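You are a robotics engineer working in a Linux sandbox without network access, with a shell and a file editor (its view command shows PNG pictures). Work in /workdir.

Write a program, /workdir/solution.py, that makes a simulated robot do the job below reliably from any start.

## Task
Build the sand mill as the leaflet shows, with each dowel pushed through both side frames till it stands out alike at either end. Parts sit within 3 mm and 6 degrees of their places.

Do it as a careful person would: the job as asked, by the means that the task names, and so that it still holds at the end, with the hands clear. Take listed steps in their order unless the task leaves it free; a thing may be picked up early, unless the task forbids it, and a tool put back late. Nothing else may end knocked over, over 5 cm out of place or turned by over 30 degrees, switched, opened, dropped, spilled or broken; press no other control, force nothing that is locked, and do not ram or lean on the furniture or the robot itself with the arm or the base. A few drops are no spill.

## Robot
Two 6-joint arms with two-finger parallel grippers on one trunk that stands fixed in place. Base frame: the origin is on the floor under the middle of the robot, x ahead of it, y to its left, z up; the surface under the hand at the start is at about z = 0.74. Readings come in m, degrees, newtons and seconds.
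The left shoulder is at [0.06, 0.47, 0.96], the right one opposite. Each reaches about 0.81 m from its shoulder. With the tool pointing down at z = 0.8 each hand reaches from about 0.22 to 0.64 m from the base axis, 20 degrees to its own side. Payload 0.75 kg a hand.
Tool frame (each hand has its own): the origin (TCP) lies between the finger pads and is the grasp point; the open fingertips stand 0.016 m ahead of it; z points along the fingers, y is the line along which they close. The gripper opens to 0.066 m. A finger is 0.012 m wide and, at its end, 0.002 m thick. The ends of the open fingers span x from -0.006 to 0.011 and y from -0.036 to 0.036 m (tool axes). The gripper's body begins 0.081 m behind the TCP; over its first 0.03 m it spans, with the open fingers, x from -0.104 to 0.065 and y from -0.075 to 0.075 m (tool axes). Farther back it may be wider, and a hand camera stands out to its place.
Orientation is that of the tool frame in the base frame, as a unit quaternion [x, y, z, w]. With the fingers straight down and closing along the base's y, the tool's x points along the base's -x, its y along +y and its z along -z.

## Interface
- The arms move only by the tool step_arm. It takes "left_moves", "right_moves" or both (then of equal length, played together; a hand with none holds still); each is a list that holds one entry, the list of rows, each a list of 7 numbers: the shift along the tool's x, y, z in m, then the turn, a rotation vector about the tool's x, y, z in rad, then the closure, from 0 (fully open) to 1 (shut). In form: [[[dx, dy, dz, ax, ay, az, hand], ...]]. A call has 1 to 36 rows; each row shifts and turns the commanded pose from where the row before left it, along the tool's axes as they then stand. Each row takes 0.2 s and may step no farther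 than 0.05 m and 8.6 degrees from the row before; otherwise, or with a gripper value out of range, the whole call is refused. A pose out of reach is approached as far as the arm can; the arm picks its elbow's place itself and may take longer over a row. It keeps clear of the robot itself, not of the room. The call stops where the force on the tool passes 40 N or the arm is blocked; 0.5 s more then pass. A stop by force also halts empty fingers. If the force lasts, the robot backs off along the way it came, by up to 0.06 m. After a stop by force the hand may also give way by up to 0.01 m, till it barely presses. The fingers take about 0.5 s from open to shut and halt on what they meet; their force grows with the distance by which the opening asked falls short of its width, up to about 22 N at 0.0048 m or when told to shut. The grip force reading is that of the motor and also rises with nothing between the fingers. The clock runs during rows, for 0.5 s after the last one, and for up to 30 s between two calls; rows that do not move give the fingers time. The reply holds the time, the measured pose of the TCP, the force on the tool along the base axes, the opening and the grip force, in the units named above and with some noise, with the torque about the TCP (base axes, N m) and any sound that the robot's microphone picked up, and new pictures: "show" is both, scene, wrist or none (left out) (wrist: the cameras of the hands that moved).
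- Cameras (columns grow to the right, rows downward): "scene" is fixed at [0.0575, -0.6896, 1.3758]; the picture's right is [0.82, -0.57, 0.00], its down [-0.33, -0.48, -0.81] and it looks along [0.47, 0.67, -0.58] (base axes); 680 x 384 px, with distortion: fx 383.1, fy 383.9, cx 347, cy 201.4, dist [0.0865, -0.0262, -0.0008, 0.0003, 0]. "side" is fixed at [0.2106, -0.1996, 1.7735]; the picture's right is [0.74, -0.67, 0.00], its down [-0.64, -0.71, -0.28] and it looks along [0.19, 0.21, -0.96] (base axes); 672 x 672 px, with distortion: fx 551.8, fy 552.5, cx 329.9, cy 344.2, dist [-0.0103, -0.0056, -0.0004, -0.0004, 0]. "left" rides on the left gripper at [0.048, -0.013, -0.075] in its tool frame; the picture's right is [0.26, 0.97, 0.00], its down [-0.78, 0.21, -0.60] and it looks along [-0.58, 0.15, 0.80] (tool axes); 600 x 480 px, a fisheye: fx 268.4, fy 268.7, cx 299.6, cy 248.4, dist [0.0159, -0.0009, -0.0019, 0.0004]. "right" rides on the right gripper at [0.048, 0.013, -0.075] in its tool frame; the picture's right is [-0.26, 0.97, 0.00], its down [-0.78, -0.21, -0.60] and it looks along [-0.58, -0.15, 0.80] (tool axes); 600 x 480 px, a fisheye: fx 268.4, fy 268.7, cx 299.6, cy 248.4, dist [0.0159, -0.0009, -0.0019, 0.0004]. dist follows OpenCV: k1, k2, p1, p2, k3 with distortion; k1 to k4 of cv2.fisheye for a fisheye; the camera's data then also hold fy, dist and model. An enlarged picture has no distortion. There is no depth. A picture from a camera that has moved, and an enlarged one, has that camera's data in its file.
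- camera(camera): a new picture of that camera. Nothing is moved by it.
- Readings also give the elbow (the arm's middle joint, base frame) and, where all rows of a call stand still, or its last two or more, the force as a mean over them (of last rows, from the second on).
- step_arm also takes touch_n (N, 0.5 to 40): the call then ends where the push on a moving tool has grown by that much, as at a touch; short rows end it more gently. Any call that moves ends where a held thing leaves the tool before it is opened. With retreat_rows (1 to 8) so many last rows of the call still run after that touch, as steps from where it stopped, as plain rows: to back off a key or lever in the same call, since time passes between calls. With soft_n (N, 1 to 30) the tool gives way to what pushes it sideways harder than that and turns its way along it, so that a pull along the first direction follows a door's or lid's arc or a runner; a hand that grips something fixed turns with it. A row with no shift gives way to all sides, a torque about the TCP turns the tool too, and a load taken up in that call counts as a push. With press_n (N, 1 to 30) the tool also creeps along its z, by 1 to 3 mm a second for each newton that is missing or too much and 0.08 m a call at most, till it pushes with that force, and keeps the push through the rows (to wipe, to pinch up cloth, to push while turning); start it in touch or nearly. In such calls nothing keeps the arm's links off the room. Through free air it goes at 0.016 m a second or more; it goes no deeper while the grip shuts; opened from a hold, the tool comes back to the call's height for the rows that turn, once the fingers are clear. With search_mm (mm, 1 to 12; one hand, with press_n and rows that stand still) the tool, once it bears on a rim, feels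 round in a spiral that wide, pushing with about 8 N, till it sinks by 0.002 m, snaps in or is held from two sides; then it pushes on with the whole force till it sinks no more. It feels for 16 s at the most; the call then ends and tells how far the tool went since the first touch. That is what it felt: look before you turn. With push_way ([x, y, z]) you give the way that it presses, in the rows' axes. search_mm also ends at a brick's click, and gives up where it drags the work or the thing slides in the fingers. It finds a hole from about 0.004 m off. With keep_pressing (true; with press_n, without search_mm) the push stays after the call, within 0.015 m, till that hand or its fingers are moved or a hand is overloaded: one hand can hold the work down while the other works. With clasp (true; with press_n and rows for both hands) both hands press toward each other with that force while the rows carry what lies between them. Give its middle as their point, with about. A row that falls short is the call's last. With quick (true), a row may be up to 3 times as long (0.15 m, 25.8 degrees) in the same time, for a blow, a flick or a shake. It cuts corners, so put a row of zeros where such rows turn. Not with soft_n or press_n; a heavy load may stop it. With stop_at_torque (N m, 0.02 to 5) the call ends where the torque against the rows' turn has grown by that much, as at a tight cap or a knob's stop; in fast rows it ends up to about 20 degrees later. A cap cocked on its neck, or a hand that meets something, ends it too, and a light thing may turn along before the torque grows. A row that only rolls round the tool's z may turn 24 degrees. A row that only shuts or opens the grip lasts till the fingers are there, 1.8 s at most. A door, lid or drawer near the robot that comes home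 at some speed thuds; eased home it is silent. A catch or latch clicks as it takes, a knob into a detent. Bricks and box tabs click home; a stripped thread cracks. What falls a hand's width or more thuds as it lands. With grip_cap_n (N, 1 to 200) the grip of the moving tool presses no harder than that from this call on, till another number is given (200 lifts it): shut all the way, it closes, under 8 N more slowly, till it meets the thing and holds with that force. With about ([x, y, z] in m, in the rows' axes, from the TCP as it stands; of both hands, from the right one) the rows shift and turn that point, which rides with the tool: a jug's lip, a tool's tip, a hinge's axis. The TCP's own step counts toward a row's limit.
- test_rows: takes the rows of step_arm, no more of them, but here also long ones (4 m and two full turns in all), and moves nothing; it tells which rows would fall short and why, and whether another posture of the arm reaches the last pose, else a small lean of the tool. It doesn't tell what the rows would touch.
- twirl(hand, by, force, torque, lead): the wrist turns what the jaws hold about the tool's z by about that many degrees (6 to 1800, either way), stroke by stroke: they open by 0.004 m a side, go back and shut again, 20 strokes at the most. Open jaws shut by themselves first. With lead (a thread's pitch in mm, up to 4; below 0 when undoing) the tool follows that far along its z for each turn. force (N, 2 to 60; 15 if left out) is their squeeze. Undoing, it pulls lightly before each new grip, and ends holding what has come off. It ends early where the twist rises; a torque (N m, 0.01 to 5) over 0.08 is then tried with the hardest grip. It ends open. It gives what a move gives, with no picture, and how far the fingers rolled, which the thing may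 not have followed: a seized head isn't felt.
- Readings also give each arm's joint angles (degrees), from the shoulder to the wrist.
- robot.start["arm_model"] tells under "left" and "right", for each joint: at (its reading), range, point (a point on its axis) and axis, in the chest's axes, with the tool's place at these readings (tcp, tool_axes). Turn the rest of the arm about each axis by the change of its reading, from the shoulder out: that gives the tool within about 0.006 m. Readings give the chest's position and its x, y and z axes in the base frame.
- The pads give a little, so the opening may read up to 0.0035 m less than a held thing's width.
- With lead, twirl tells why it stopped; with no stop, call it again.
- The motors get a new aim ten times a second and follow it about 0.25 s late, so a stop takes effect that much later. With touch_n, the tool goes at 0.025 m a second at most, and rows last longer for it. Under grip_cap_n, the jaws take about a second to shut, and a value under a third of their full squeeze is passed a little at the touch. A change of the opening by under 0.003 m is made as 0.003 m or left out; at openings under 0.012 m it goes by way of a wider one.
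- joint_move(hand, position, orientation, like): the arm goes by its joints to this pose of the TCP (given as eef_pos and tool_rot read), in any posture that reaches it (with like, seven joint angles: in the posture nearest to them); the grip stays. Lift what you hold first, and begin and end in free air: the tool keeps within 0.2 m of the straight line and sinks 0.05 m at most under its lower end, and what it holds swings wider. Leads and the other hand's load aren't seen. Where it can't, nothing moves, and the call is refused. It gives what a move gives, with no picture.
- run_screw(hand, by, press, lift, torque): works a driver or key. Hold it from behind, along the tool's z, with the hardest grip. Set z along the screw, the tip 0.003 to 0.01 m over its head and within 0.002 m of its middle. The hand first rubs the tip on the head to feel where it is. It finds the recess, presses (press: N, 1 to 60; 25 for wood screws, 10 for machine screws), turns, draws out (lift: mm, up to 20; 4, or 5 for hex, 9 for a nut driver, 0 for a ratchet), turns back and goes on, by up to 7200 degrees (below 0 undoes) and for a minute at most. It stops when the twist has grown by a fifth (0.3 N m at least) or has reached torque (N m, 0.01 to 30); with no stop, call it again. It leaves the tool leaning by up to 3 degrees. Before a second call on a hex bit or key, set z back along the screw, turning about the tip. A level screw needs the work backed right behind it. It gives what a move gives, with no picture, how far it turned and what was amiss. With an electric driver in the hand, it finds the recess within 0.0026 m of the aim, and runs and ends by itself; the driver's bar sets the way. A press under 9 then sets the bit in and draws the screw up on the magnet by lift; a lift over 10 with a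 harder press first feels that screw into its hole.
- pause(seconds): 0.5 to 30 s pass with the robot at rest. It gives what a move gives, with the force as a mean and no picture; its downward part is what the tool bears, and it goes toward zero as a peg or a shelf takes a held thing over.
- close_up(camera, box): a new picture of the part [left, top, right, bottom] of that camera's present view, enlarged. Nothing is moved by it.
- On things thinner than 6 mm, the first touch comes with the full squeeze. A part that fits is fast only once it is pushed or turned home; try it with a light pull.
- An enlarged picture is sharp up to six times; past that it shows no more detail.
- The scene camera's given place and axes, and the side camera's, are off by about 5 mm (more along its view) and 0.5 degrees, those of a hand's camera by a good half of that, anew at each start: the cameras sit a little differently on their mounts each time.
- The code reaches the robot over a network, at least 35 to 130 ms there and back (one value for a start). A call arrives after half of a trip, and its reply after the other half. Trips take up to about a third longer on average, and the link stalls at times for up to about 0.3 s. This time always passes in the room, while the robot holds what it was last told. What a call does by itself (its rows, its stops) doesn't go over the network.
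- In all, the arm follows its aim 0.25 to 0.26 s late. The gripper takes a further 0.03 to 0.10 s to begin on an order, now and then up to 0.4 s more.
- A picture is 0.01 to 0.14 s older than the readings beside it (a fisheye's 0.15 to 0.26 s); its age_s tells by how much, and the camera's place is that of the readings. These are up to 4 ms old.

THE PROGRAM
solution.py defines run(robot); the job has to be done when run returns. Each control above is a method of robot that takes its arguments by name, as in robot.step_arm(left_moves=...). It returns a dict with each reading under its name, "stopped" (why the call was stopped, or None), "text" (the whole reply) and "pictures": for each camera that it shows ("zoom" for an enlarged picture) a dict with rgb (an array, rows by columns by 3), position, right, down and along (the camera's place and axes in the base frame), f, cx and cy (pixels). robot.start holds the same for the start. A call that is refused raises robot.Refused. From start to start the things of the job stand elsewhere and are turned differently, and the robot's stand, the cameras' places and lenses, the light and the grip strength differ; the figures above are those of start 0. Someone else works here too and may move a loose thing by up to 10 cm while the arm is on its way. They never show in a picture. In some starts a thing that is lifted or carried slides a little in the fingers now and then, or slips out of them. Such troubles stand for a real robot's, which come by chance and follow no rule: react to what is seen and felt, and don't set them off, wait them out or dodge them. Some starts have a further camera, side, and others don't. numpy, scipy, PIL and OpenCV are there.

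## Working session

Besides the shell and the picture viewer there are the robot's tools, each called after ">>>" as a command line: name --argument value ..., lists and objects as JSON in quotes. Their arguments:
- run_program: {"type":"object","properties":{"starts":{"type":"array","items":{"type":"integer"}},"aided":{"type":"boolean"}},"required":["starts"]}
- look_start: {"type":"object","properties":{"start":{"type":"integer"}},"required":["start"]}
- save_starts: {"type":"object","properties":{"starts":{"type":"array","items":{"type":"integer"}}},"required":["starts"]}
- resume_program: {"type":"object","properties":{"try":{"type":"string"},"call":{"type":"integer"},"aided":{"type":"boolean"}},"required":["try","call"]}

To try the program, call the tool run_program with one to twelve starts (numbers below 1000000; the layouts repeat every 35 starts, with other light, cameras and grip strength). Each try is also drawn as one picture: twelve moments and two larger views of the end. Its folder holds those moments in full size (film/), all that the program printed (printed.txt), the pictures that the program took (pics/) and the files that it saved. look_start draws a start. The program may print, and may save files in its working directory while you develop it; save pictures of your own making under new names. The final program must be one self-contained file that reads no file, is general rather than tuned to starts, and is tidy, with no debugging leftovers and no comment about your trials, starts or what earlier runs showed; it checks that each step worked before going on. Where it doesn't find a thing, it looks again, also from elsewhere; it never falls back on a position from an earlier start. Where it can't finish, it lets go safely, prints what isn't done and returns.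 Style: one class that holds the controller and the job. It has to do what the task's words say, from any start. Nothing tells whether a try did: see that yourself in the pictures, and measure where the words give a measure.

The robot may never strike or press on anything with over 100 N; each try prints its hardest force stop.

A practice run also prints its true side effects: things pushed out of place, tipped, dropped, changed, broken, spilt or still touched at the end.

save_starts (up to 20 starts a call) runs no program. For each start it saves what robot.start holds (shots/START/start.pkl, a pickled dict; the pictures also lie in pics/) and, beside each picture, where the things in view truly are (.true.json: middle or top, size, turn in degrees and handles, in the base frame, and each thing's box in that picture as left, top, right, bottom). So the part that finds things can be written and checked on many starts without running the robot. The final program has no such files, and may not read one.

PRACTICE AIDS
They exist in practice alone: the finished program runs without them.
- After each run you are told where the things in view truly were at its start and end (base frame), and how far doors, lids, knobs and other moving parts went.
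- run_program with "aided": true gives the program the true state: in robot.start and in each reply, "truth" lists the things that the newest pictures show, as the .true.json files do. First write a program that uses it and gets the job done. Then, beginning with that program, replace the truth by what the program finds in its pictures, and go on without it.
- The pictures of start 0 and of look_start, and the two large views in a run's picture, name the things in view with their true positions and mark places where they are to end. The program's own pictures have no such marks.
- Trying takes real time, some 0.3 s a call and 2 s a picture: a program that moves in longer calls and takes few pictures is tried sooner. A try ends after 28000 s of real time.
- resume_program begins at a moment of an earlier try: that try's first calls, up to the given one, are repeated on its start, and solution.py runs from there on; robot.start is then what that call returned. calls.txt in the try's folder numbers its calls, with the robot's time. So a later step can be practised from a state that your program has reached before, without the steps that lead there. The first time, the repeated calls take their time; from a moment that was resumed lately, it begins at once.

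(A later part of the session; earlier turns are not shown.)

```bash
cd /workdir && cat src/f_sight.py src/f_sight2.py src/g_plan.py
```

```text
    # ------------------------------------------------------------ looking

    def arm_shapes(self, hand):
        """The fingers, the palm and the links of an arm, each with its pose."""
        stand = self.place(hand + " stand")
        turns, elbow = chain(self.q[hand] + self.offsets[hand])[:2]
        return hand_shapes(hand, self.place(hand), self.opening[hand]) + [
            (LINK, stand @ pose(elbow, turns[2])), (LINK, stand @ pose(turn=turns[1]))]

    def screens(self, hand, camera, but=()):
        """All that may hide something from a hand's camera at that pose."""
        back, own = inv(camera), self.local[hand + " camera"]
        bodies = [(FINGERS[s]["solids"], inv(own) @ shift(y=s * self.opening[hand] / 2), 2 * MM) for s in (1, -1)]
        bodies += [(form["solids"], back @ T, 2 * MM) for form, T in self.arm_shapes(OTHER[hand])]
        return bodies + [(SHAPES[kind]["solids"], back @ self.place(name), 0.3 * MM)
                         for name, kind in self.kind.items() if name not in but]

    def develop(self, hand, picture):
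        tone = tones(picture["rgb"])
        if hand not in self.table_tone:
            self.table_tone[hand] = table_tone(picture, tone, self.place(hand + " camera"))
        exposure = np.float32([0, 0, 0 if picture.get("model") == "fisheye" else 0.2])
        return dict(picture, hand=hand, tone=tone - self.table_tone[hand] + exposure)

    def slip(self, name, mm, degrees):
        """The spread of a held part's motion between the pads, in its own axes."""
        change = adjoint(inv(self.local[name]) @ shift(3.5, 0, 11))
        return change @ spread(mm * np.array([1, 0.2, 1]), degrees * np.array([0.5, 1, 0.5])) @ change.T

    def jolt(self, name):
        """The spread of a part's pose after a slip or a knock."""
        if self.parent[name] in HANDS:
            return self.slip(name, 7, 10)
        if self.parent[name] is not None:
            return spread(2, 2)
        roll = np.r_[np.cross(Y, self.place(name)[2, :3]) * 0.028, Y] * 15 * DEG * (self.kind[name] in WHEELS)
        return self.upright(self.place(name), (6, 6, 0.3), (0.2, 0.2, 5)) + np.outer(roll, roll)

    def match(self, picture, name):
        """Measures a part in a picture just taken. True if it is there, False if not, None if out of sight."""
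        camera, form = picture["hand"] + " camera", SHAPES[self.kind[name]]
        guess, doubt = inv(self.place(camera)) @ self.place(name), self.doubt(name, camera) + MODEL_ERROR
        screens = self.screens(picture["hand"], self.place(camera), but=[name])
        found = self.last_fit = refit(picture, form, guess, doubt, self.jolt(name), screens)
        if found is None:
            return None
        if found["share"] < (0.3 if np.trace(doubt[:3, :3]) < (8 * MM) ** 2 else 0.55) or found["surprise"] > 25:
            return False
        if found["jolted"]:
            self.loosen(name, self.jolt(name))
        self.absorb(name, camera, found)
        return True

    def absorb(self, name, camera, found):
        """Takes a fit into the filter, blurred by what the models may be off; a large step is taken in two."""
        sight, change = np.r_[inv(found["pose"])[:3, 3] - found["middle"], 0, 0, 0], adjoint(pose(found["middle"]))
        error = change @ (spread(0.1, 0.1) + 0.003 ** 2 * np.outer(sight, sight)) @ change.T
        blur = np.linalg.inv(np.eye(6) + found["matrix"] @ error)
        for weight in (0.03, 1):
            step = log(inv(self.place(name)) @ self.place(camera) @ found["pose"])
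            if weight == 1 or norm(step[3:]) > 1.5 * DEG:
                self.learn(self.rates(name, camera), weight * blur @ found["matrix"],
                           weight * blur @ (found["vector"] + found["matrix"] @ step))

    def look(self, hand, *names, close=False, at=None):
        """Measures parts with a hand's camera, and tells for each what match does.
        Then it looks closer at each of them, or at all around one point."""
        for arm in HANDS:
            self.loosen(arm, spread(0.1, 0.03))
        whole = self.develop(hand, self.robot.camera(camera=hand)["pictures"][hand])
        seen = [self.match(whole, name) for name in names]
        found = [name for name, there in zip(names, seen) if there]
        for name in found if close else ():
            self.look_closer(hand, apply(self.place(name), SHAPES[self.kind[name]]["points"]), [name])
        if at is not None and found:
            self.look_closer(hand, at + 0.03 * np.vstack([np.eye(3), -np.eye(3)]), found)
        return seen

    def look_closer(self, hand, points, names):
        """Measures parts in an enlarged picture of these points, unless they are large enough as they are."""
        lens, points = self.lens[hand], apply(inv(self.place(hand + " camera")), points)
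        pixels = project(lens, points[in_view(lens, points)])
        if len(pixels) < 4 or np.ptp(pixels, axis=0).max() > 260:
            return
        half = max(np.ptp(pixels, axis=0).max() / 2 + 12, 60)
        middle = np.clip((pixels.min(0) + pixels.max(0)) / 2, half, np.array(lens["rgb"].shape[1::-1]) - half - 1)
        box = [int(v) for v in (*(middle - half), *(middle + half))]
        picture = self.develop(hand, self.robot.close_up(camera=hand, box=box)["pictures"]["zoom"])
        for name in names:
            self.match(picture, name)

    def insight(self, hand, tool, name):
        """How much a picture from that pose of the tool would tell about a part."""
        camera = tool @ self.local[hand + " camera"]
        seen = marks(self.lens[hand], SHAPES[self.kind[name]], inv(camera) @ self.place(name),
                     self.screens(hand, camera, but=[name]), 200)
        if seen is None:
            return 0.0
        matrix = seen["rate"].T @ seen["rate"] / max(1, len(seen["rate"]) / 40)
        return 0.5 * np.linalg.slogdet(np.eye(6) + spread(1, 1) @ np.linalg.solve(np.eye(6) + matrix @ MODEL_ERROR, matrix))[1]

    def viewpoints(self, hand, focus, names, keep_clear=()):
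        """Postures from which a hand's camera shows these parts well, the best first; with no parts, new ones from afar."""
        ranges = ((-180, 10, -180, 180), (180, 85, 180, 280)) if names else ((-180, 0, -180, 280), (180, 50, 180, 400))
        azimuth, tilt, roll, distance = self.dice.uniform(*ranges, (1500, 4)).T
        eye = self.local[hand + " camera"][:3, 3] / MM
        tools = pose(focus) @ pointing(azimuth, tilt, roll) @ shift(0.15 * distance - eye[0], -eye[1], -distance - eye[2])
        if names:
            tools[0] = self.place(hand)
        q = self.joints(hand, tools)
        cost = strain(q) + 0.3 * np.abs(np.abs(q - self.q[hand]).max(1) - (0 if names else 1.2))
        some = np.argsort(cost)[:min(300, np.isfinite(cost).sum())]
        if len(some):
            some = some[self.gaps(hand, q[some], self.obstacles(hand, more=keep_clear)) > CLEARANCE][:40]
        gain = [sum(self.insight(hand, tools[k], name) for name in names) for k in some]
        return q[some[np.argsort(cost[some] - gain)]]

    # ------------------------------------------------------------ searching

    def upright(self, T, mm, degrees):
        """A spread that is given in the room's axes, in those of a thing at that pose."""
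        change = adjoint(pose(turn=T[:3, :3].T))
        return change @ spread(mm, degrees) @ change.T

    def snap(self, hand):
        """A picture, kept together with the readings that go with it."""
        picture = self.develop(hand, self.robot.camera(camera=hand)["pictures"][hand])
        return dict(picture, reply=self.reply, eye=self.place(hand + " camera"))

    def revisit(self, views):
        """Goes through earlier pictures, with the arms thought back to where they were."""
        present = self.reply
        for view in views:
            self.take(view["reply"])
            view["eye"] = self.place(view["hand"] + " camera")
            view["tilt"] = np.sqrt(np.trace(self.doubt(view["hand"] + " camera")[3:, 3:]) / 2) / DEG + 0.5
            yield view
        self.take(present)

    def verify(self, views, kind, poses, beside, loose):
        """Fits a part's edges near each of these poses. For the best pose: the evidence, the pose, and each view's fit."""
        def fit_in(view, T):
            back, tilt, far = inv(view["eye"]), view["tilt"] + 2 * loose, 15 if kind == "leaflet" else 3
            screens = view["screens"] + [(form["solids"], back @ place, 0.3 * MM) for form, place in beside]
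            return fit(view, SHAPES[kind], back @ T, self.upright(T, np.add((far, far, 2), 2 * tilt), (tilt, tilt, 5)), screens)

        tried = [(T, [fit_in(view, T) for view in views]) for T in poses]
        evidence = [sum(map(support, fits)) for _, fits in tried]
        return max(evidence), *tried[np.argmax(evidence)]

    def seek(self, views, kind, loose=False):
        """Searches pictures for a thing, or for a holder with its load: as it is laid out or, if loose, lying any way.
        Gives the evidence, the pose, and what verify says of each part."""
        members, best = LOADS.get(kind, [(kind, VARIANTS.get(kind, np.eye(4)[None]))]), (0, None, None)
        for rest, turn, materials in RESTING[kind][:None if loose else 1]:
            for view in self.revisit(views):
                view["screens"] = self.screens(view["hand"], view["eye"])
                alike = [(SHAPES[other]["solids"], inv(view["eye"]) @ self.place(name), 3 * MM)
                         for name, other in self.kind.items() if {*RESTING[other][0][2]} & {*materials}]
                colour, taken = suits(view, materials) - 0.4, covered(view, view["screens"])
                view["colour"] = np.where(covered(view, alike) | off_table(view, self.table), 0,
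                                          np.where(taken, colour.clip(0), colour))
                view["table"] = np.where(taken, 0, 0.4 * (suits(view, [TABLE]) - 0.6))
            shapes = [(SHAPES[part], rest @ poses[0]) for part, poses in LOADS.get(kind, ())] + [(SHAPES[kind], rest)]
            for merit, T in sightings(views, shapes, turn, self.table, self.obstacles(), self.dice):
                placed = [(form, T @ local) for form, local in shapes]
                checks = [self.verify(views, part, T @ rest @ poses, placed[:k] + placed[k + 1:], loose)
                          for k, (part, poses) in enumerate(members)]
                evidence = merit * sum(max(check[0], 0) for check in checks)
                say('   sighting',kind,'%.1f m%.2f'%(evidence,merit),mmdeg(T)[[0,1,5]],turn)
                if evidence > best[0]:
                    best = (evidence, T @ rest, checks)
        return best

    def adopt(self, views, kind, T, checks, loose=False):
        """Takes what seek has found into the filter."""
        name, tilt = self.missing(kind)[0], 0.15 + 3 * (loose or kind in VARIANTS)
        T = T if kind in LOADS else checks[0][1]
        doubt = self.upright(T, (40, 40, 2.5 * tilt), (tilt, tilt, 20)) + spread(0, (0, 10 * (kind in WHEELS), 0))
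        self.add(name, None, T, doubt, kind)
        for (part, _), (evidence, place, fits) in zip(LOADS.get(kind, [(kind, None)]), checks):
            member = name
            if kind in LOADS:
                if evidence < 1 or not self.missing(part):
                    continue
                member = self.missing(part)[0]
                self.add(member, name, inv(T) @ place, spread((0.7, 1.5, 0.5), 0.6), part)
            order = np.argsort([-support(found) for found in fits])
            for k, view in enumerate(self.revisit([views[k] for k in order])):
                if k:
                    self.match(view, member)
                else:
                    self.absorb(member, view["hand"] + " camera", fits[order[0]])
            self.attach(member, None)
            say('FOUND',member,mmdeg(self.place(member)),round(evidence,1))

    def missing(self, *kinds):
        return [name for kind in kinds for name in NAMES.get(kind, [kind]) if name not in self.kind]

    def overview(self, hand, x, y, tilt, distance):
        tool = shift(x, y * SIDE[hand], TABLE_TOP / MM) @ pointing(0, tilt, 180) @ shift(z=-distance)
        self.go(OTHER[hand], self.parked(OTHER[hand]))
        self.go(hand, self.joints(hand, tool))

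    def survey(self):
        """Looks over the table, and again from other places while something is missing.
        The base comes first: its pictures tell how the cameras really point."""
        views, loose = [], bool(self.kind)
        for attempt in range(3):
            for hand in HANDS:
                for x, y, tilt, distance in OVERVIEWS:
                    if attempt:
                        self.watch(hand, np.array([x * MM, y * MM * SIDE[hand], TABLE_TOP]), [])
                    else:
                        self.overview(hand, x, y, tilt, distance)
                    views.append(self.snap(hand))
            if self.missing("base"):
                (evidence, *found), view = max(((self.seek([view], "base"), view) for view in views), key=lambda v: v[0][0])
                if evidence < EVIDENCE:
                    continue
                self.adopt([view], "base", *found)
            for view in self.revisit(sorted(views, key=lambda view: norm((view["eye"] - self.place("base"))[:3, 3]))):
                self.match(view, "base")
            bare = sum(bare_table(view, view["eye"]) for view in self.revisit(views))
            self.table = ConvexHull(GROUND[bare > 0][:, :2]).equations
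            say('TABLE',GROUND[bare>0].min(0),GROUND[bare>0].max(0))
            for kind in RESTING:
                while self.missing(kind):
                    evidence, *found = self.seek(views[-16:], kind, loose)
                    if evidence < EVIDENCE:
                        break
                    self.adopt(views[-16:], kind, *found, loose)
            if not self.missing("leaflet", *HOLDS):
                break
            loose = True
        if self.missing(*HOLDS):
            raise Setback(f"the {self.missing(*HOLDS)[0]} can't be found")
        self.unknown = 0

    def find(self, name):
        """Looks for a part that isn't where it was thought to be: around that place first, then everywhere."""
        kind, last, views = self.kind[name], self.place(name), []
        if name not in self.fitted:
            del self.kind[name]
        focus = np.r_[last[:2, 3], TABLE_TOP]
        free = sorted((hand for hand in HANDS if not self.held(hand)), key=lambda hand: -SIDE[hand] * focus[1])
        for hand in (free * 2)[:1] * 2 + free * 2:
            if not len(self.viewpoints(hand, focus, [])):
                continue
            self.watch(hand, focus, [])
            views.append(self.snap(hand))
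            evidence, *found = self.seek(views, kind, True) if len(views) % 2 == 0 else (0,)
            if evidence > 2 * EVIDENCE:
                self.fitted.pop(name, None)
                self.kind.pop(name, None)
                self.adopt(views, kind, *found, True)
                break
        if name not in self.kind:
            self.survey()
        if name == "base":
            self.orient_base(last)

    def orient_base(self, like):
        """The base is the same both ways round: its axes are named so that they suit that pose."""
        if (inv(like) @ self.place("base"))[0, 0] < 0:
            change = np.eye(len(self.cover))
            change[self.block["base"], self.block["base"]] = adjoint(about(2, 180))
            self.local["base"], self.cover = self.local["base"] @ about(2, 180), change @ self.cover @ change.T

    def review(self):
        """Sees from above whether the base and the parts that stand about are still where they were."""
        names = ["base", *self.standing()]
        seen = []
        for hand in HANDS:
            self.overview(hand, *OVERVIEWS[0])
            seen.append(self.look(hand, *names))
        for name, results in zip(names, zip(*seen)):
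            if False in results and True not in results:
                self.find(name)

    def standing(self):
        return [name for name in ("tray", "hopper", "sieve", *WHEELS) if name in self.kind and self.parent[name] is None]

    # ------------------------------------------------------------ finding room

    def things(self, but=(), held_by=None):
        """The shapes of all that stands on the table, and of what that hand holds."""
        return [(SHAPES[kind], self.place(name)) for name, kind in self.kind.items()
                if name not in but and (self.parent[name] not in HANDS or self.parent[name] == held_by)]

    def obstacles(self, hand=None, but=(), more=()):
        """Boxes around the furniture and the things, and, for a hand, around the other arm and its load.
        Before the table has been looked over, all is taken to be filled up to a height."""
        shapes = [(FURNITURE, np.eye(4)), *more, *self.things(but, OTHER.get(hand))]
        if hand:
            shapes += [(UNKNOWN, shift(z=self.unknown)), *self.arm_shapes(OTHER[hand])]
        return boxes_of(shapes)

    def gaps(self, hand, q, boxes, opening=None):
        """For each posture, how near the arm comes to the boxes: as it is now, or empty and opened so far."""
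        balls, load = hand_balls(hand, self.opening[hand] if opening is None else opening), self.held(hand)
        if load and opening is None:
            points = apply(self.local[load], SHAPES[self.kind[load]]["points"])
            balls = np.vstack([balls, np.c_[points, np.zeros(len(points))]])
        _, elbow, wrist, T = chain(q + self.offsets[hand])
        forearm = elbow[..., None, :] + np.linspace(0, 0.85, 6)[:, None] * (wrist - elbow)[..., None, :]
        points = apply(self.place(hand + " stand"), np.concatenate([apply(T, balls[:, :3]), forearm], -2))
        return (box_gaps(points, boxes) - np.r_[balls[:, 3], [0.04] * 6]).min(-1)

    def route(self, hand, goal):
        """Postures to go by, so that the arm keeps its distance all the way; None if none are found."""
        boxes, ends = self.obstacles(hand), np.array([self.q[hand], goal])
        tools, room = self.tool(hand, ends), self.gaps(hand, ends, boxes)
        near = [shift(z=up) @ tools @ shift(z=-back) for up, back in ((40, 0), (90, 0), (150, 0), (0, 50), (50, 70))]
        mixed = ends[0] + self.dice.choice([0, 0.5, 1], (60, 1)) * (ends[1] - ends[0])
        mixed[:, 1] -= self.dice.uniform(5, 50, 60) * DEG
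        mixed[15:] += self.dice.normal(0, 1, (45, 6)) * [20, 5, 15, 15, 15, 30] * DEG
        nodes = np.vstack([self.joints(hand, np.concatenate(near)), mixed, self.parked(hand)])
        nodes = nodes[np.isfinite(strain(nodes))]
        nodes = np.vstack([ends, nodes[self.gaps(hand, nodes, boxes) > min(CLEARANCE, room.min() + 8 * MM)]])
        costs = (np.abs(nodes - nodes[:, None]) * [3, 3, 2, 1, 1, 1]).max(-1) + 0.5
        checked = set()
        for _ in range(300):
            lengths, before = dijkstra(costs, indices=1, return_predecessors=True)
            if np.isinf(lengths[0]):
                break
            stops = [0]
            while stops[-1] != 1:
                stops.append(before[stops[-1]])
            for a, b in zip(stops, stops[1:]):
                if (a, b) not in checked:
                    path = between(nodes[a], nodes[b], int(costs[a, b] * 12))
                    apart = norm((self.tool(hand, path)[:, None] - tools)[..., :3, :] @ [0.05, 0.05, 0.05, 1])
                    if (self.gaps(hand, path, boxes) < (room - 2 * MM + 0.15 * apart).min(1).clip(max=CLEARANCE)).any():
                        costs[a, b] = costs[b, a] = np.inf
                        break
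                    checked.add((a, b))
            else:
                return nodes[stops[1:]]
        return None

    def parked(self, hand):
        return np.array([15 * SIDE[hand], -45, 115, 0, 75, 0]) * DEG

    def efforts(self, hand, tools, widths, extra, boxes, away):
        """The cost of working at each tool pose: with open fingers from behind, and laden along `away`."""
        backs = tools @ shift(z=-np.array([0, 20, 60]).reshape((3,) + (1,) * (tools.ndim - 2)))
        q = self.joints(hand, np.concatenate([backs, (pose(backing(tools, away)) @ tools)[None]]))
        cost = strain(q).mean(0) + extra + 0.6 * (1 + tools[..., 2, 2])
        cost[~(np.abs(q - q[0]).max((0, -1)) < 40 * DEG) | (backs[2, ..., 2, 3] < TABLE_TOP + 0.02)] = np.inf
        cost[cost > np.sort(cost, None)[:1500][-1]] = np.inf
        widths = np.broadcast_to(widths, cost.shape)
        for width in np.unique(widths[np.isfinite(cost)]):
            some = np.isfinite(cost) & (widths == width)
            gap = self.gaps(hand, q[:, some], boxes, min(width + SLACK, FULL_OPENING)).min(0)
            cost[some] += np.where(gap > 0.5 * MM, 2 * np.maximum(1 - gap / (6 * MM), 0) ** 2, np.inf)
        return cost

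    def worth(self, name, targets, away, hands=HANDS, extra=0):
        """For each hand and hold, the cost of putting the part at the best of these targets."""
        kind = self.kind[name]
        holds, boxes = HOLDS[kind], self.obstacles(but=[name])
        tools = targets[:, None, None] @ symmetries(kind)[:, None] @ holds["tool"]
        extra = np.reshape(extra, (-1, 1, 1)) + holds["cost"]
        return {hand: self.efforts(hand, tools, holds["width"], extra + (0 if hand in hands else np.inf), boxes, away)
                .min((0, 1)) for hand in HANDS}

    def passes(self, kind, giver, tool, width, value):
        """The cost of each hold (symmetry by hold) for the hand that takes over from one at that tool pose."""
        holds, boxes = HOLDS[kind], boxes_of(hand_shapes(giver, tool, width + SLACK))
        tools = symmetries(kind, 15)[:, None] @ holds["tool"]
        cost = np.zeros(tools.shape[:2]) + value + holds["cost"]
        for j in np.flatnonzero(np.isfinite(value)):
            balls = hand_balls(OTHER[giver], min(holds["width"][j] + SLACK, FULL_OPENING))
            gap = (box_gaps(apply(tools[:, j], balls[:, :3]), boxes) - balls[:, 3]).min(-1)
            cost[:, j] += np.where(gap > 12 * MM, 4 + 2 * np.maximum(1 - gap / 0.05, 0), np.inf)
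        return cost

    def with_passes(self, kind, value, rounds):
        """The worth of each hold if the part may be passed from hand to hand first."""
        holds = HOLDS[kind]
        for _ in range(rounds):
            value = {hand: np.minimum(value[hand], [self.passes(kind, hand, tool, width, value[OTHER[hand]]).min()
                                                    for tool, width in zip(holds["tool"], holds["width"])])
                     for hand in HANDS}
        return value

    def best_grasp(self, name, value, hands):
        """The cost, the hand, the hold and the tool's pose (in the part's axes), and how far that is askew."""
        kind = self.kind[name]
        holds, boxes = HOLDS[kind], self.obstacles()
        best = (np.inf, None, None, None, None)
        for skew in range(0, 37, 6):
            if best[0] < skew / 3 + min(value[hand].min() for hand in hands):
                break
            reaches = holds["width"] / 2 * np.sin(skew * DEG) < 16.5 - holds["pad"][:, 2] / MM
            penalty = np.where(reaches, skew / 3, np.inf)
            askew = pose(holds["pad"]) @ about(0, sorted({skew, -skew}))[:, None] @ pose(-holds["pad"])
            grasps = (symmetries(kind)[:, None] @ holds["tool"])[:, None] @ askew
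            for hand in hands:
                cost = self.efforts(hand, self.place(name) @ grasps, holds["width"], value[hand] + penalty, boxes, LIFT * Z)
                i, k, j = np.unravel_index(cost.argmin(), cost.shape)
                if cost[i, k, j] < best[0]:
                    best = (cost[i, k, j], hand, j, grasps[i, k, j], askew[k, j])
        return best
```

```bash
cd /workdir && cat src/h_handle.py src/h_site.py src/k_run.py
```

```text
    # ------------------------------------------------------------ handling parts

    def go(self, hand, goal, make_way=True):
        """Moves an arm through free air to a posture. The other arm steps aside if it has to."""
        if np.allclose(goal, self.q[hand], atol=0.7 * DEG):
            return
        stops = self.route(hand, goal)
        if stops is None and make_way:
            self.go(OTHER[hand], self.parked(OTHER[hand]), False)
            stops = self.route(hand, goal)
        if stops is None:
            raise Setback(f"the {hand} arm finds no way")
        for stop in stops:
            path = between(self.q[hand], stop, 16)
            narrow = self.gaps(hand, path, self.obstacles(hand)).min() < 0.7 * CLEARANCE
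            self.follow(hand, path[1:], 0.5 if narrow else 1)

    def clear_for(self, hand, tools, opening):
        """Parks the other arm if it is near these poses of the tool."""
        other = OTHER[hand]
        if self.gaps(hand, self.joints(hand, tools), boxes_of(self.arm_shapes(other)), opening).min() < 1.5 * CLEARANCE:
            self.go(other, self.parked(other))

    def watch(self, hand, focus, names, keep_clear=()):
        """Brings a hand to where it sees these parts well."""
        if self.closure[hand] and not self.held(hand):
            self.set_opening(hand, FULL_OPENING)
        for q in self.viewpoints(hand, focus, names, keep_clear)[:4]:
            if self.route(hand, q) is not None:
                return self.go(hand, q)
        raise Setback(f"the {hand} hand finds no view")

    def grip(self, hand, name, hold, grasp, askew=np.eye(4)):
        """Goes to a part, looking at it on the way in, and shuts the fingers on it."""
        width = HOLDS[self.kind[name]]["width"][hold]
        opening = min(width + SLACK, FULL_OPENING)
        back = self.joints(hand, self.place(name) @ grasp @ shift(z=-60))
        wide = self.gaps(hand, back, self.obstacles(hand), FULL_OPENING) > 8 * MM
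        self.set_opening(hand, FULL_OPENING if wide else opening)
        self.go(hand, back, self.parent[name] not in HANDS)
        if not self.look(hand, name, close=True)[0]:
            raise Setback(f"the {name} isn't where it was", name)
        self.set_opening(hand, opening)
        self.line(hand, self.place(name) @ grasp @ shift(z=-20), 0.5)
        if self.look(hand, name)[0] is False:
            raise Setback(f"the {name} isn't where it was", name)
        self.trim(hand, self.place(name) @ grasp, 1.5)
        self.set_opening(hand, 0, 4)
        if not width - 5 < self.opening[hand] < width + 3:
            raise Setback(f"the fingers missed the {name}", name)
        self.attach(name, hand)
        self.hold[hand] = hold
        square = grasp @ inv(askew)
        self.local[name] = exp(log(self.local[name] @ square) * [1, 0, 1, 0, 1, 0]) @ inv(square)
        self.loosen(name, spread(1, 1.5))

    def check_hold(self, hand, mm=1.0, degrees=1.5):
        """Measures anew how the part lies in the fingers."""
        name = self.held(hand)
        self.loosen(name, self.slip(name, mm, degrees))
        if self.look(hand, name)[0] is False:
            raise Setback(f"the {name} has slipped", name)

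    def pick(self, hand, name, hold, grasp, askew):
        self.clear_for(hand, self.place(name) @ grasp @ shift(z=[0, -60]), FULL_OPENING)
        self.grip(hand, name, hold, grasp, askew)
        height = self.place(name)[2, 3] + LIFT
        for _ in range(2):
            if self.place(name)[2, 3] < height - 7 * MM:
                self.line(hand, pose((height - self.place(name)[2, 3]) * Z) @ self.place(hand), 0.2, False)
                self.check_hold(hand, 2, 3)

    def let_go(self, hand, parent, back=50, steady=None):
        """Opens the fingers and draws them back. Loose between them, a part is first steadied at that pose."""
        name, width = self.held(hand), self.opening[hand] + 1
        tool = None if steady is None else self.bring(hand, steady)
        self.attach(name, parent)
        if steady is not None:
            self.set_opening(hand, width + 3.5)
            self.trim(hand, pose(2 * MM * Z) @ tool, 1.0, 0.1)
            self.local[name] = inv(self.place(parent)) @ steady
        self.set_opening(hand, width + SLACK, 3)
        self.line(hand, self.place(hand) @ shift(z=-back), 0.4)
        self.loosen(name, spread(0.7, 1))

    def hand_over(self, giver, value):
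        """Passes a part to the other hand, in the air before the robot."""
        name, taker = self.held(giver), OTHER[giver]
        holds = HOLDS[self.kind[name]]
        cost = self.passes(self.kind[name], giver, inv(self.local[name]), self.opening[giver] + 1, value[taker])
        best = np.argsort(cost, None)[:min(24, np.isfinite(cost).sum())]
        turns, takes = np.unravel_index(best, cost.shape)
        grasps = symmetries(self.kind[name], 15)[turns] @ holds["tool"][takes]
        places = pose(self.dice.uniform((0.3, -0.08, 0.98), (0.45, 0.08, 1.1), (1500, 3)),
                      Rotation.random(1500, self.dice).as_matrix())
        giving = self.joints(giver, places @ inv(self.local[name]) @ shift(z=[[0], [-50]]))
        places, giving = (v[..., np.isfinite(strain(giving)).all(0), :, :] for v in (places, giving[..., None]))
        giving = giving[..., 0]
        taking = self.joints(taker, places[:, None] @ grasps @ shift(z=[[[0]], [[-60]]]))
        total = (strain(giving).mean(0) + 0.3 * np.abs(giving[0] - self.q[giver]).max(1))[:, None] + strain(taking).mean(0)
        total += cost.ravel()[best] + 0.2 * np.nan_to_num(np.abs(taking[0] - self.parked(taker)).max(-1))
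        total += np.where(np.abs(taking[0] - taking[1]).max(-1) < 30 * DEG, 0, np.inf)
        for k, g in zip(*np.unravel_index(np.argsort(total, None)[:min(40, np.isfinite(total).sum())], total.shape)):
            if (self.gaps(giver, giving[:, k], self.obstacles(but=[name])).min() > CLEARANCE
                    and self.gaps(taker, taking[:, k, g], self.obstacles(but=[name]), FULL_OPENING).min() > CLEARANCE):
                break
        else:
            raise Setback(f"the {name} can't be passed on")
        self.clear_for(giver, self.tool(giver, giving[:, k]), None)
        self.go(giver, giving[0, k])
        self.check_hold(giver)
        self.grip(taker, name, takes[g], grasps[g])
        self.set_opening(giver, self.opening[giver] + SLACK + 1, 3)
        self.line(giver, self.place(giver) @ shift(z=-50), 0.4)
        self.check_hold(taker, 2, 4)

    def fetch(self, name, value):
        """Gets a part into a hand in one of the holds that are worth most. Gives the hand."""
        kind, free = self.kind[name], [hand for hand in HANDS if self.held(hand) in (None, name)]
        ahead = self.with_passes(kind, value, 2 * (len(free) - 1))
        if self.parent[name] not in HANDS:
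            cost, hand, *grasp = self.best_grasp(name, ahead, free)
            if np.isinf(cost):
                raise Setback(f"the {name} is out of reach", name)
            self.pick(hand, name, *grasp)
        for rounds in (1, 0) if len(free) == 2 else ():
            hand = self.parent[name]
            if self.hold[hand] is None or value[hand][self.hold[hand]] > ahead[hand][self.hold[hand]]:
                ahead = self.with_passes(kind, value, rounds)
                self.hand_over(hand, ahead)
        return self.parent[name]

    def move(self, name, spots, costs=0):
        """Sets a part down on the table, at the handiest of these poses."""
        hand = self.fetch(name, self.worth(name, spots, LIFT * Z, extra=costs))
        goals = spots[:, None] @ symmetries(self.kind[name])
        cost = self.efforts(hand, self.bring(hand, goals), self.opening[hand] + 1, np.reshape(costs, (-1, 1)),
                            self.obstacles(but=[name]), LIFT * Z)
        if np.isinf(cost.min()):
            self.hold[hand] = None
            raise Setback(f"there is no room to set the {name} down")
        goal = goals[np.unravel_index(cost.argmin(), cost.shape)]
        tools = self.bring(hand, shift(z=[0, 35]) @ goal)
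        self.clear_for(hand, tools, None)
        self.go(hand, self.joints(hand, tools[1]))
        self.check_hold(hand)
        self.line(hand, self.bring(hand, shift(z=7) @ goal), 0.3)
        self.line(hand, self.bring(hand, shift(z=-1) @ goal), 0.1, False)
        self.let_go(hand, None)
        self.loosen(name, self.jolt(name) / 4)
        if self.look(hand, name, close=True)[0] is False:
            raise Setback(f"the {name} didn't stay where it was put", name)

    def put_aside(self, name, taker=None):
        """Sets a part down in a free place that the work doesn't need; for a taker, where that hand can pick it up."""
        kind = self.kind[name]
        rest, turn, _ = RESTING[kind][1 if kind in ("frame", "deck", "dowel") else 0]
        x, y, turns = np.meshgrid(np.arange(240, 640, 25), np.arange(-500, 501, 25), np.arange(0, 2 * turn + 1, 30)[:-1 if turn else 1])
        spots = shift(x.ravel(), y.ravel(), TABLE_TOP / MM) @ about(2, turns.ravel()) @ rest
        points = apply(spots, SHAPES[kind]["points"])
        gap = box_gaps(points, boxes_of(self.things([name]) + self.reserved)).min(1)
        costs = 3 * np.maximum(1 - gap / 0.07, 0) ** 2 + 2 * norm(spots[:, :2, 3] - self.place(name)[:2, 3])
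        costs[(gap < 0.02) | ~within(self.table, points, 0.04).all(1)] = np.inf
        tools = spots[:, None] @ symmetries(kind, 30) @ HOLDS[kind]["tool"][0]
        costs += np.min([strain(self.joints(hand, tools)) - 2 * tools[..., 2, 2] + 2 for hand in ([taker] if taker else HANDS)], (0, 2))
        some = np.argsort(costs)[:min(600, np.isfinite(costs).sum()):6]
        if taker:
            costs[some] += self.efforts(taker, tools[some], HOLDS[kind]["width"][0], 0, self.obstacles(but=[name]), LIFT * Z).min(1)
        self.move(name, spots[some], costs[some])

    # ------------------------------------------------------------ the building site

    def site_cost(self, site, holder, boxes, limit):
        """How hard the dowels are to put in with the base at that pose, and the room that the hands need for it."""
        total, room = 0, []
        for hole, (x, z) in HOLES.items():
            place, options = site @ shift(x, 0, z), []
            for hand in [OTHER[holder]] if "axle" in hole else HANDS:
                tools = place @ symmetries("dowel", 15) @ HOLDS["dowel"]["tool"][0]
                cost = self.efforts(hand, tools, 10, 0, boxes, 0.11 * site[:3, 1])
                options.append((np.sort(cost)[:2].mean(), tools[cost.argmin()], hand))
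            cost, tool, hand = min(options, key=lambda option: option[0])
            for back in (0, 0.04, 0.08, 0.11):
                room += hand_shapes(hand, pose(backing(tool, back * site[:3, 1])) @ tool, 24)
            if "axle" in hole:
                tools = place @ symmetries("red") @ HOLDS["red"]["tool"][0]
                cost += np.sort(self.efforts(holder, tools, 38, 0, boxes, 0.1 * Z))[:2].mean()
            total += cost
            if total > limit:
                break
        return total, room

    def choose_site(self):
        """The pose for the base at which both hands can work well, with the least to be moved out of the way."""
        x, y, turn = np.meshgrid(np.arange(280, 481, 15), np.arange(-180, 181, 15), np.arange(0, 360, 15))
        sites = np.concatenate([self.place("base") @ about(2, [0, 180]),
                                shift(x.ravel(), y.ravel(), self.place("base")[2, 3] / MM) @ about(2, turn.ravel())])
        fixed = self.things(["base", *self.standing()])
        rim = apply(sites, np.array([(x, y, -12) for x in range(-100, 101, 25) for y in (-55, 0, 55)]) * MM)
        gap = box_gaps(rim, boxes_of(fixed)).min(1)
        extra = 3 + 3 * np.maximum(1 - gap / 0.06, 0) ** 2
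        extra[:2] -= 3
        extra[2:][((gap < 0.015) | ~within(self.table, rim, 0.005).all(1))[2:]] = np.inf
        for name in self.standing():
            extra += 1.5 * (box_gaps(rim, boxes_of([(SHAPES[name], self.place(name))])).min(1) < 0.04)
        sites, extra = sites[np.isfinite(extra)], extra[np.isfinite(extra)]

        def ease(hand, hole, tools):
            tools = (sites @ shift(HOLES[hole][0], 0, HOLES[hole][1]))[:, None] @ tools
            return (strain(self.joints(hand, tools)) + 0.6 * (1 + tools[..., 2, 2])).min(1)

        ends = (about(2, [[0], [180]]) @ about(1, range(-45, 46, 15)) @ HOLDS["dowel"]["tool"][0]).reshape(-1, 4, 4)
        tops = (about(2, [[0], [180]]) @ about(1, range(-20, 21, 20)) @ HOLDS["red"]["tool"][0]).reshape(-1, 4, 4)
        bounds = np.array([extra + sum(ease(holder, hole, tops) + ease(OTHER[holder], hole, ends) for hole in ("low axle", "high axle"))
                           for holder in HANDS])
        best, tried = (np.inf, None, None, None), 0
        for h, k in zip(*np.unravel_index(np.argsort(bounds, None), bounds.shape)):
            if bounds[h, k] + 0.7 > best[0] or (tried > 300 and np.isfinite(best[0])):
                break
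            mill = [(SHAPES["base"], sites[k]), *((SHAPES["frame"], sites[k] @ shift(y=y)) for y in (-25, 25))]
            poses, sizes = boxes_of([(SHAPES[self.kind[name]], self.place(name)) for name in self.kind
                                     if name not in ("base", *self.standing(), *NAMES["frame"])] + [(FURNITURE, np.eye(4))])
            boxes = tuple(map(np.concatenate, zip((poses, sizes + 8 * MM * (sizes > 0)), boxes_of(mill))))
            cost, room = self.site_cost(sites[k], HANDS[h], boxes, best[0] - extra[k])
            tried += 1
            if cost + extra[k] < best[0]:
                best = (cost + extra[k], sites[k], HANDS[h], room)
        say('SITE',round(best[0],1),best[1] is not None and mmdeg(best[1])[[0,1,5]],best[2],'tried',tried,'of',np.isfinite(bounds).sum())
        if best[1] is None:
            raise Setback("there is no room to build the mill")
        _, site, self.holder, room = best
        self.reserved = [*room, (SITE, site)]
        return site

    def clear_site(self):
        """Moves the parts aside that stand where the mill or the hands will be."""
        for name in self.standing():
            if box_gaps(apply(self.place(name), SHAPES[name]["points"]), boxes_of(self.reserved)).min() < 0.01:
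                self.put_aside(name, self.holder if name in WHEELS else None)

    def place_base(self):
        for _ in range(4):
            site = self.choose_site()
            self.orient_base(site)
            self.clear_site()
            if np.allclose(site, self.place("base"), atol=0.01):
                return
            self.review()
            self.clear_site()
            self.move("base", site[None])
        raise Setback("the base doesn't come to a good place")

    def assemble(self):
        """Does the steps of the leaflet that are still to do."""
        if self.missing(*HOLDS):
            self.survey()
        if not self.fitted:
            self.place_base()
            back = inv(self.place("base"))
            self.frames = sorted(NAMES["frame"], key=lambda name: self.place(name)[0, 3])
            self.dowels = sorted(NAMES["dowel"], key=lambda name: norm((back @ self.place(name))[:3, 3]))
            self.first_side = np.sign((back @ self.place(self.frames[0]))[1, 3])

        def on(part, x=0, y=0, z=0):
            return lambda: self.place(part) @ shift(x, y, z)

        steps = [(self.seat, "tray", on("base", z=-12), 12, ["base"], "base"),
                 (self.seat, self.frames[0], on("base", y=25 * self.first_side), 11, ["base"], "base"),
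                 (self.seat, self.frames[1], on("base", y=-25 * self.first_side), 11, ["base"], "base"),
                 (self.axle, self.dowels[0], "low axle", "yellow"),
                 (self.axle, self.dowels[1], "high axle", "red"),
                 (self.seat, "deck", lambda: self.across_frames(0, 140), 27, self.frames, "base"),
                 (self.pin, self.dowels[2], "low pin"),
                 (self.pin, self.dowels[3], "high pin"),
                 (self.seat, "hopper", on("deck", -14, 0, -6), 12, ["deck"], "deck"),
                 (self.seat, "sieve", on("hopper", z=37), 7, ["deck", "hopper"], "hopper")]
        for step, name, *details in steps:
            if name not in self.fitted:
                step(name, *details)
        self.settle("hopper", "sieve")

    # ------------------------------------------------------------ setbacks

    def withdraw(self, hand):
        """Takes a hand out of a narrow place, the way that it came."""
        name = self.held(hand)
        if name in self.fitted:
            return self.let_go(hand, "base", 30 if name in self.dowels else 110)
        if name is None:
            if self.closure[hand] == 1:
                self.set_opening(hand, self.opening[hand] + SLACK, 3)
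            way = -self.place(hand)[:3, 2]
        elif name in self.dowels and self.gaps(hand, self.q[hand], boxes_of([(SITE, self.place("base"))])) < -0.04:
            way = -self.place(name)[:3, 1]
        else:
            way = Z
        tools = pose(np.arange(0, 0.121, 0.01)[:, None] * way) @ self.place(hand)
        q = self.joints(hand, tools)
        reach = np.isfinite(q).all(1).cumprod().sum()
        gaps = self.gaps(hand, q[:reach], self.obstacles(hand)).clip(max=0.015)
        if gaps.argmax():
            self.line(hand, tools[gaps.argmax()], 0.15, False)

    def recover(self, *suspects):
        """After a setback: frees the hands, and finds out where everything is."""
        self.aim = dict.fromkeys(HANDS)
        self.take(self.robot.pause(seconds=1.0))
        lost = [name for name in suspects if name in self.kind and self.parent[name] not in HANDS]
        for hand in HANDS:
            name = self.held(hand)
            if name and self.opening[hand] < 1:
                self.attach(name, None)
                self.fitted.pop(name, None)
                self.local[name][2, 3] = TABLE_TOP
                lost.append(name)
        for hand in sorted(HANDS, key=lambda hand: self.held(hand) not in self.dowels):
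            self.withdraw(hand)
        for hand in HANDS:
            self.limit_grip(hand, 200)
        for hand in HANDS:
            name = self.held(hand)
            if name in suspects:
                self.loosen(name, self.jolt(name))
                if not self.held(OTHER[hand]):
                    self.watch(OTHER[hand], self.place(name)[:3, 3], [name])
                    self.look(OTHER[hand], name)
                self.look(hand, name)
        if self.fitted:
            self.jostled(2, 2)
        for name in lost:
            self.find(name)
        for name in WHEELS:
            if self.parent.get(name) in HANDS:
                self.put_aside(name, self.holder)
        if not self.missing(*HOLDS) and not any(map(self.held, HANDS)):
            self.review()
            self.settle()

    def build(self):
        """Builds the mill, and takes the work up again after setbacks. True if it is done."""
        trouble, tries = None, {}
        while max(tries.values(), default=0) < 6:
            try:
                if trouble:
                    self.recover(*trouble.args[1:])
                self.assemble()
                return True
            except (Setback, self.robot.Refused) as error:
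                print("Setback:", error.args[0])
                say('SETBACK',error.args,[f.name for f in traceback.extract_tb(error.__traceback__)][1:])
                trouble, tries[len(self.fitted)] = error, tries.get(len(self.fitted), 0) + 1
        return False

    def finish(self):
        """Sets down what the hands still hold, and takes them out of the way."""
        for hand in HANDS:
            try:
                self.withdraw(hand)
                if self.held(hand):
                    self.put_aside(self.held(hand))
                self.set_opening(hand, FULL_OPENING)
                self.go(hand, self.parked(hand))
            except (Setback, self.robot.Refused) as error:
                print(f"The {hand} hand stays where it is:", error.args[0])


def run(robot):
    mill = SandMill(robot)
    done = mill.build()
    mill.finish()
    if not done:
        parts = [name for kind in HOLDS for name in NAMES.get(kind, [kind]) if name not in ("base", *mill.fitted)]
        print("Not done:", ", ".join(parts) or "the last check of the mill")
```

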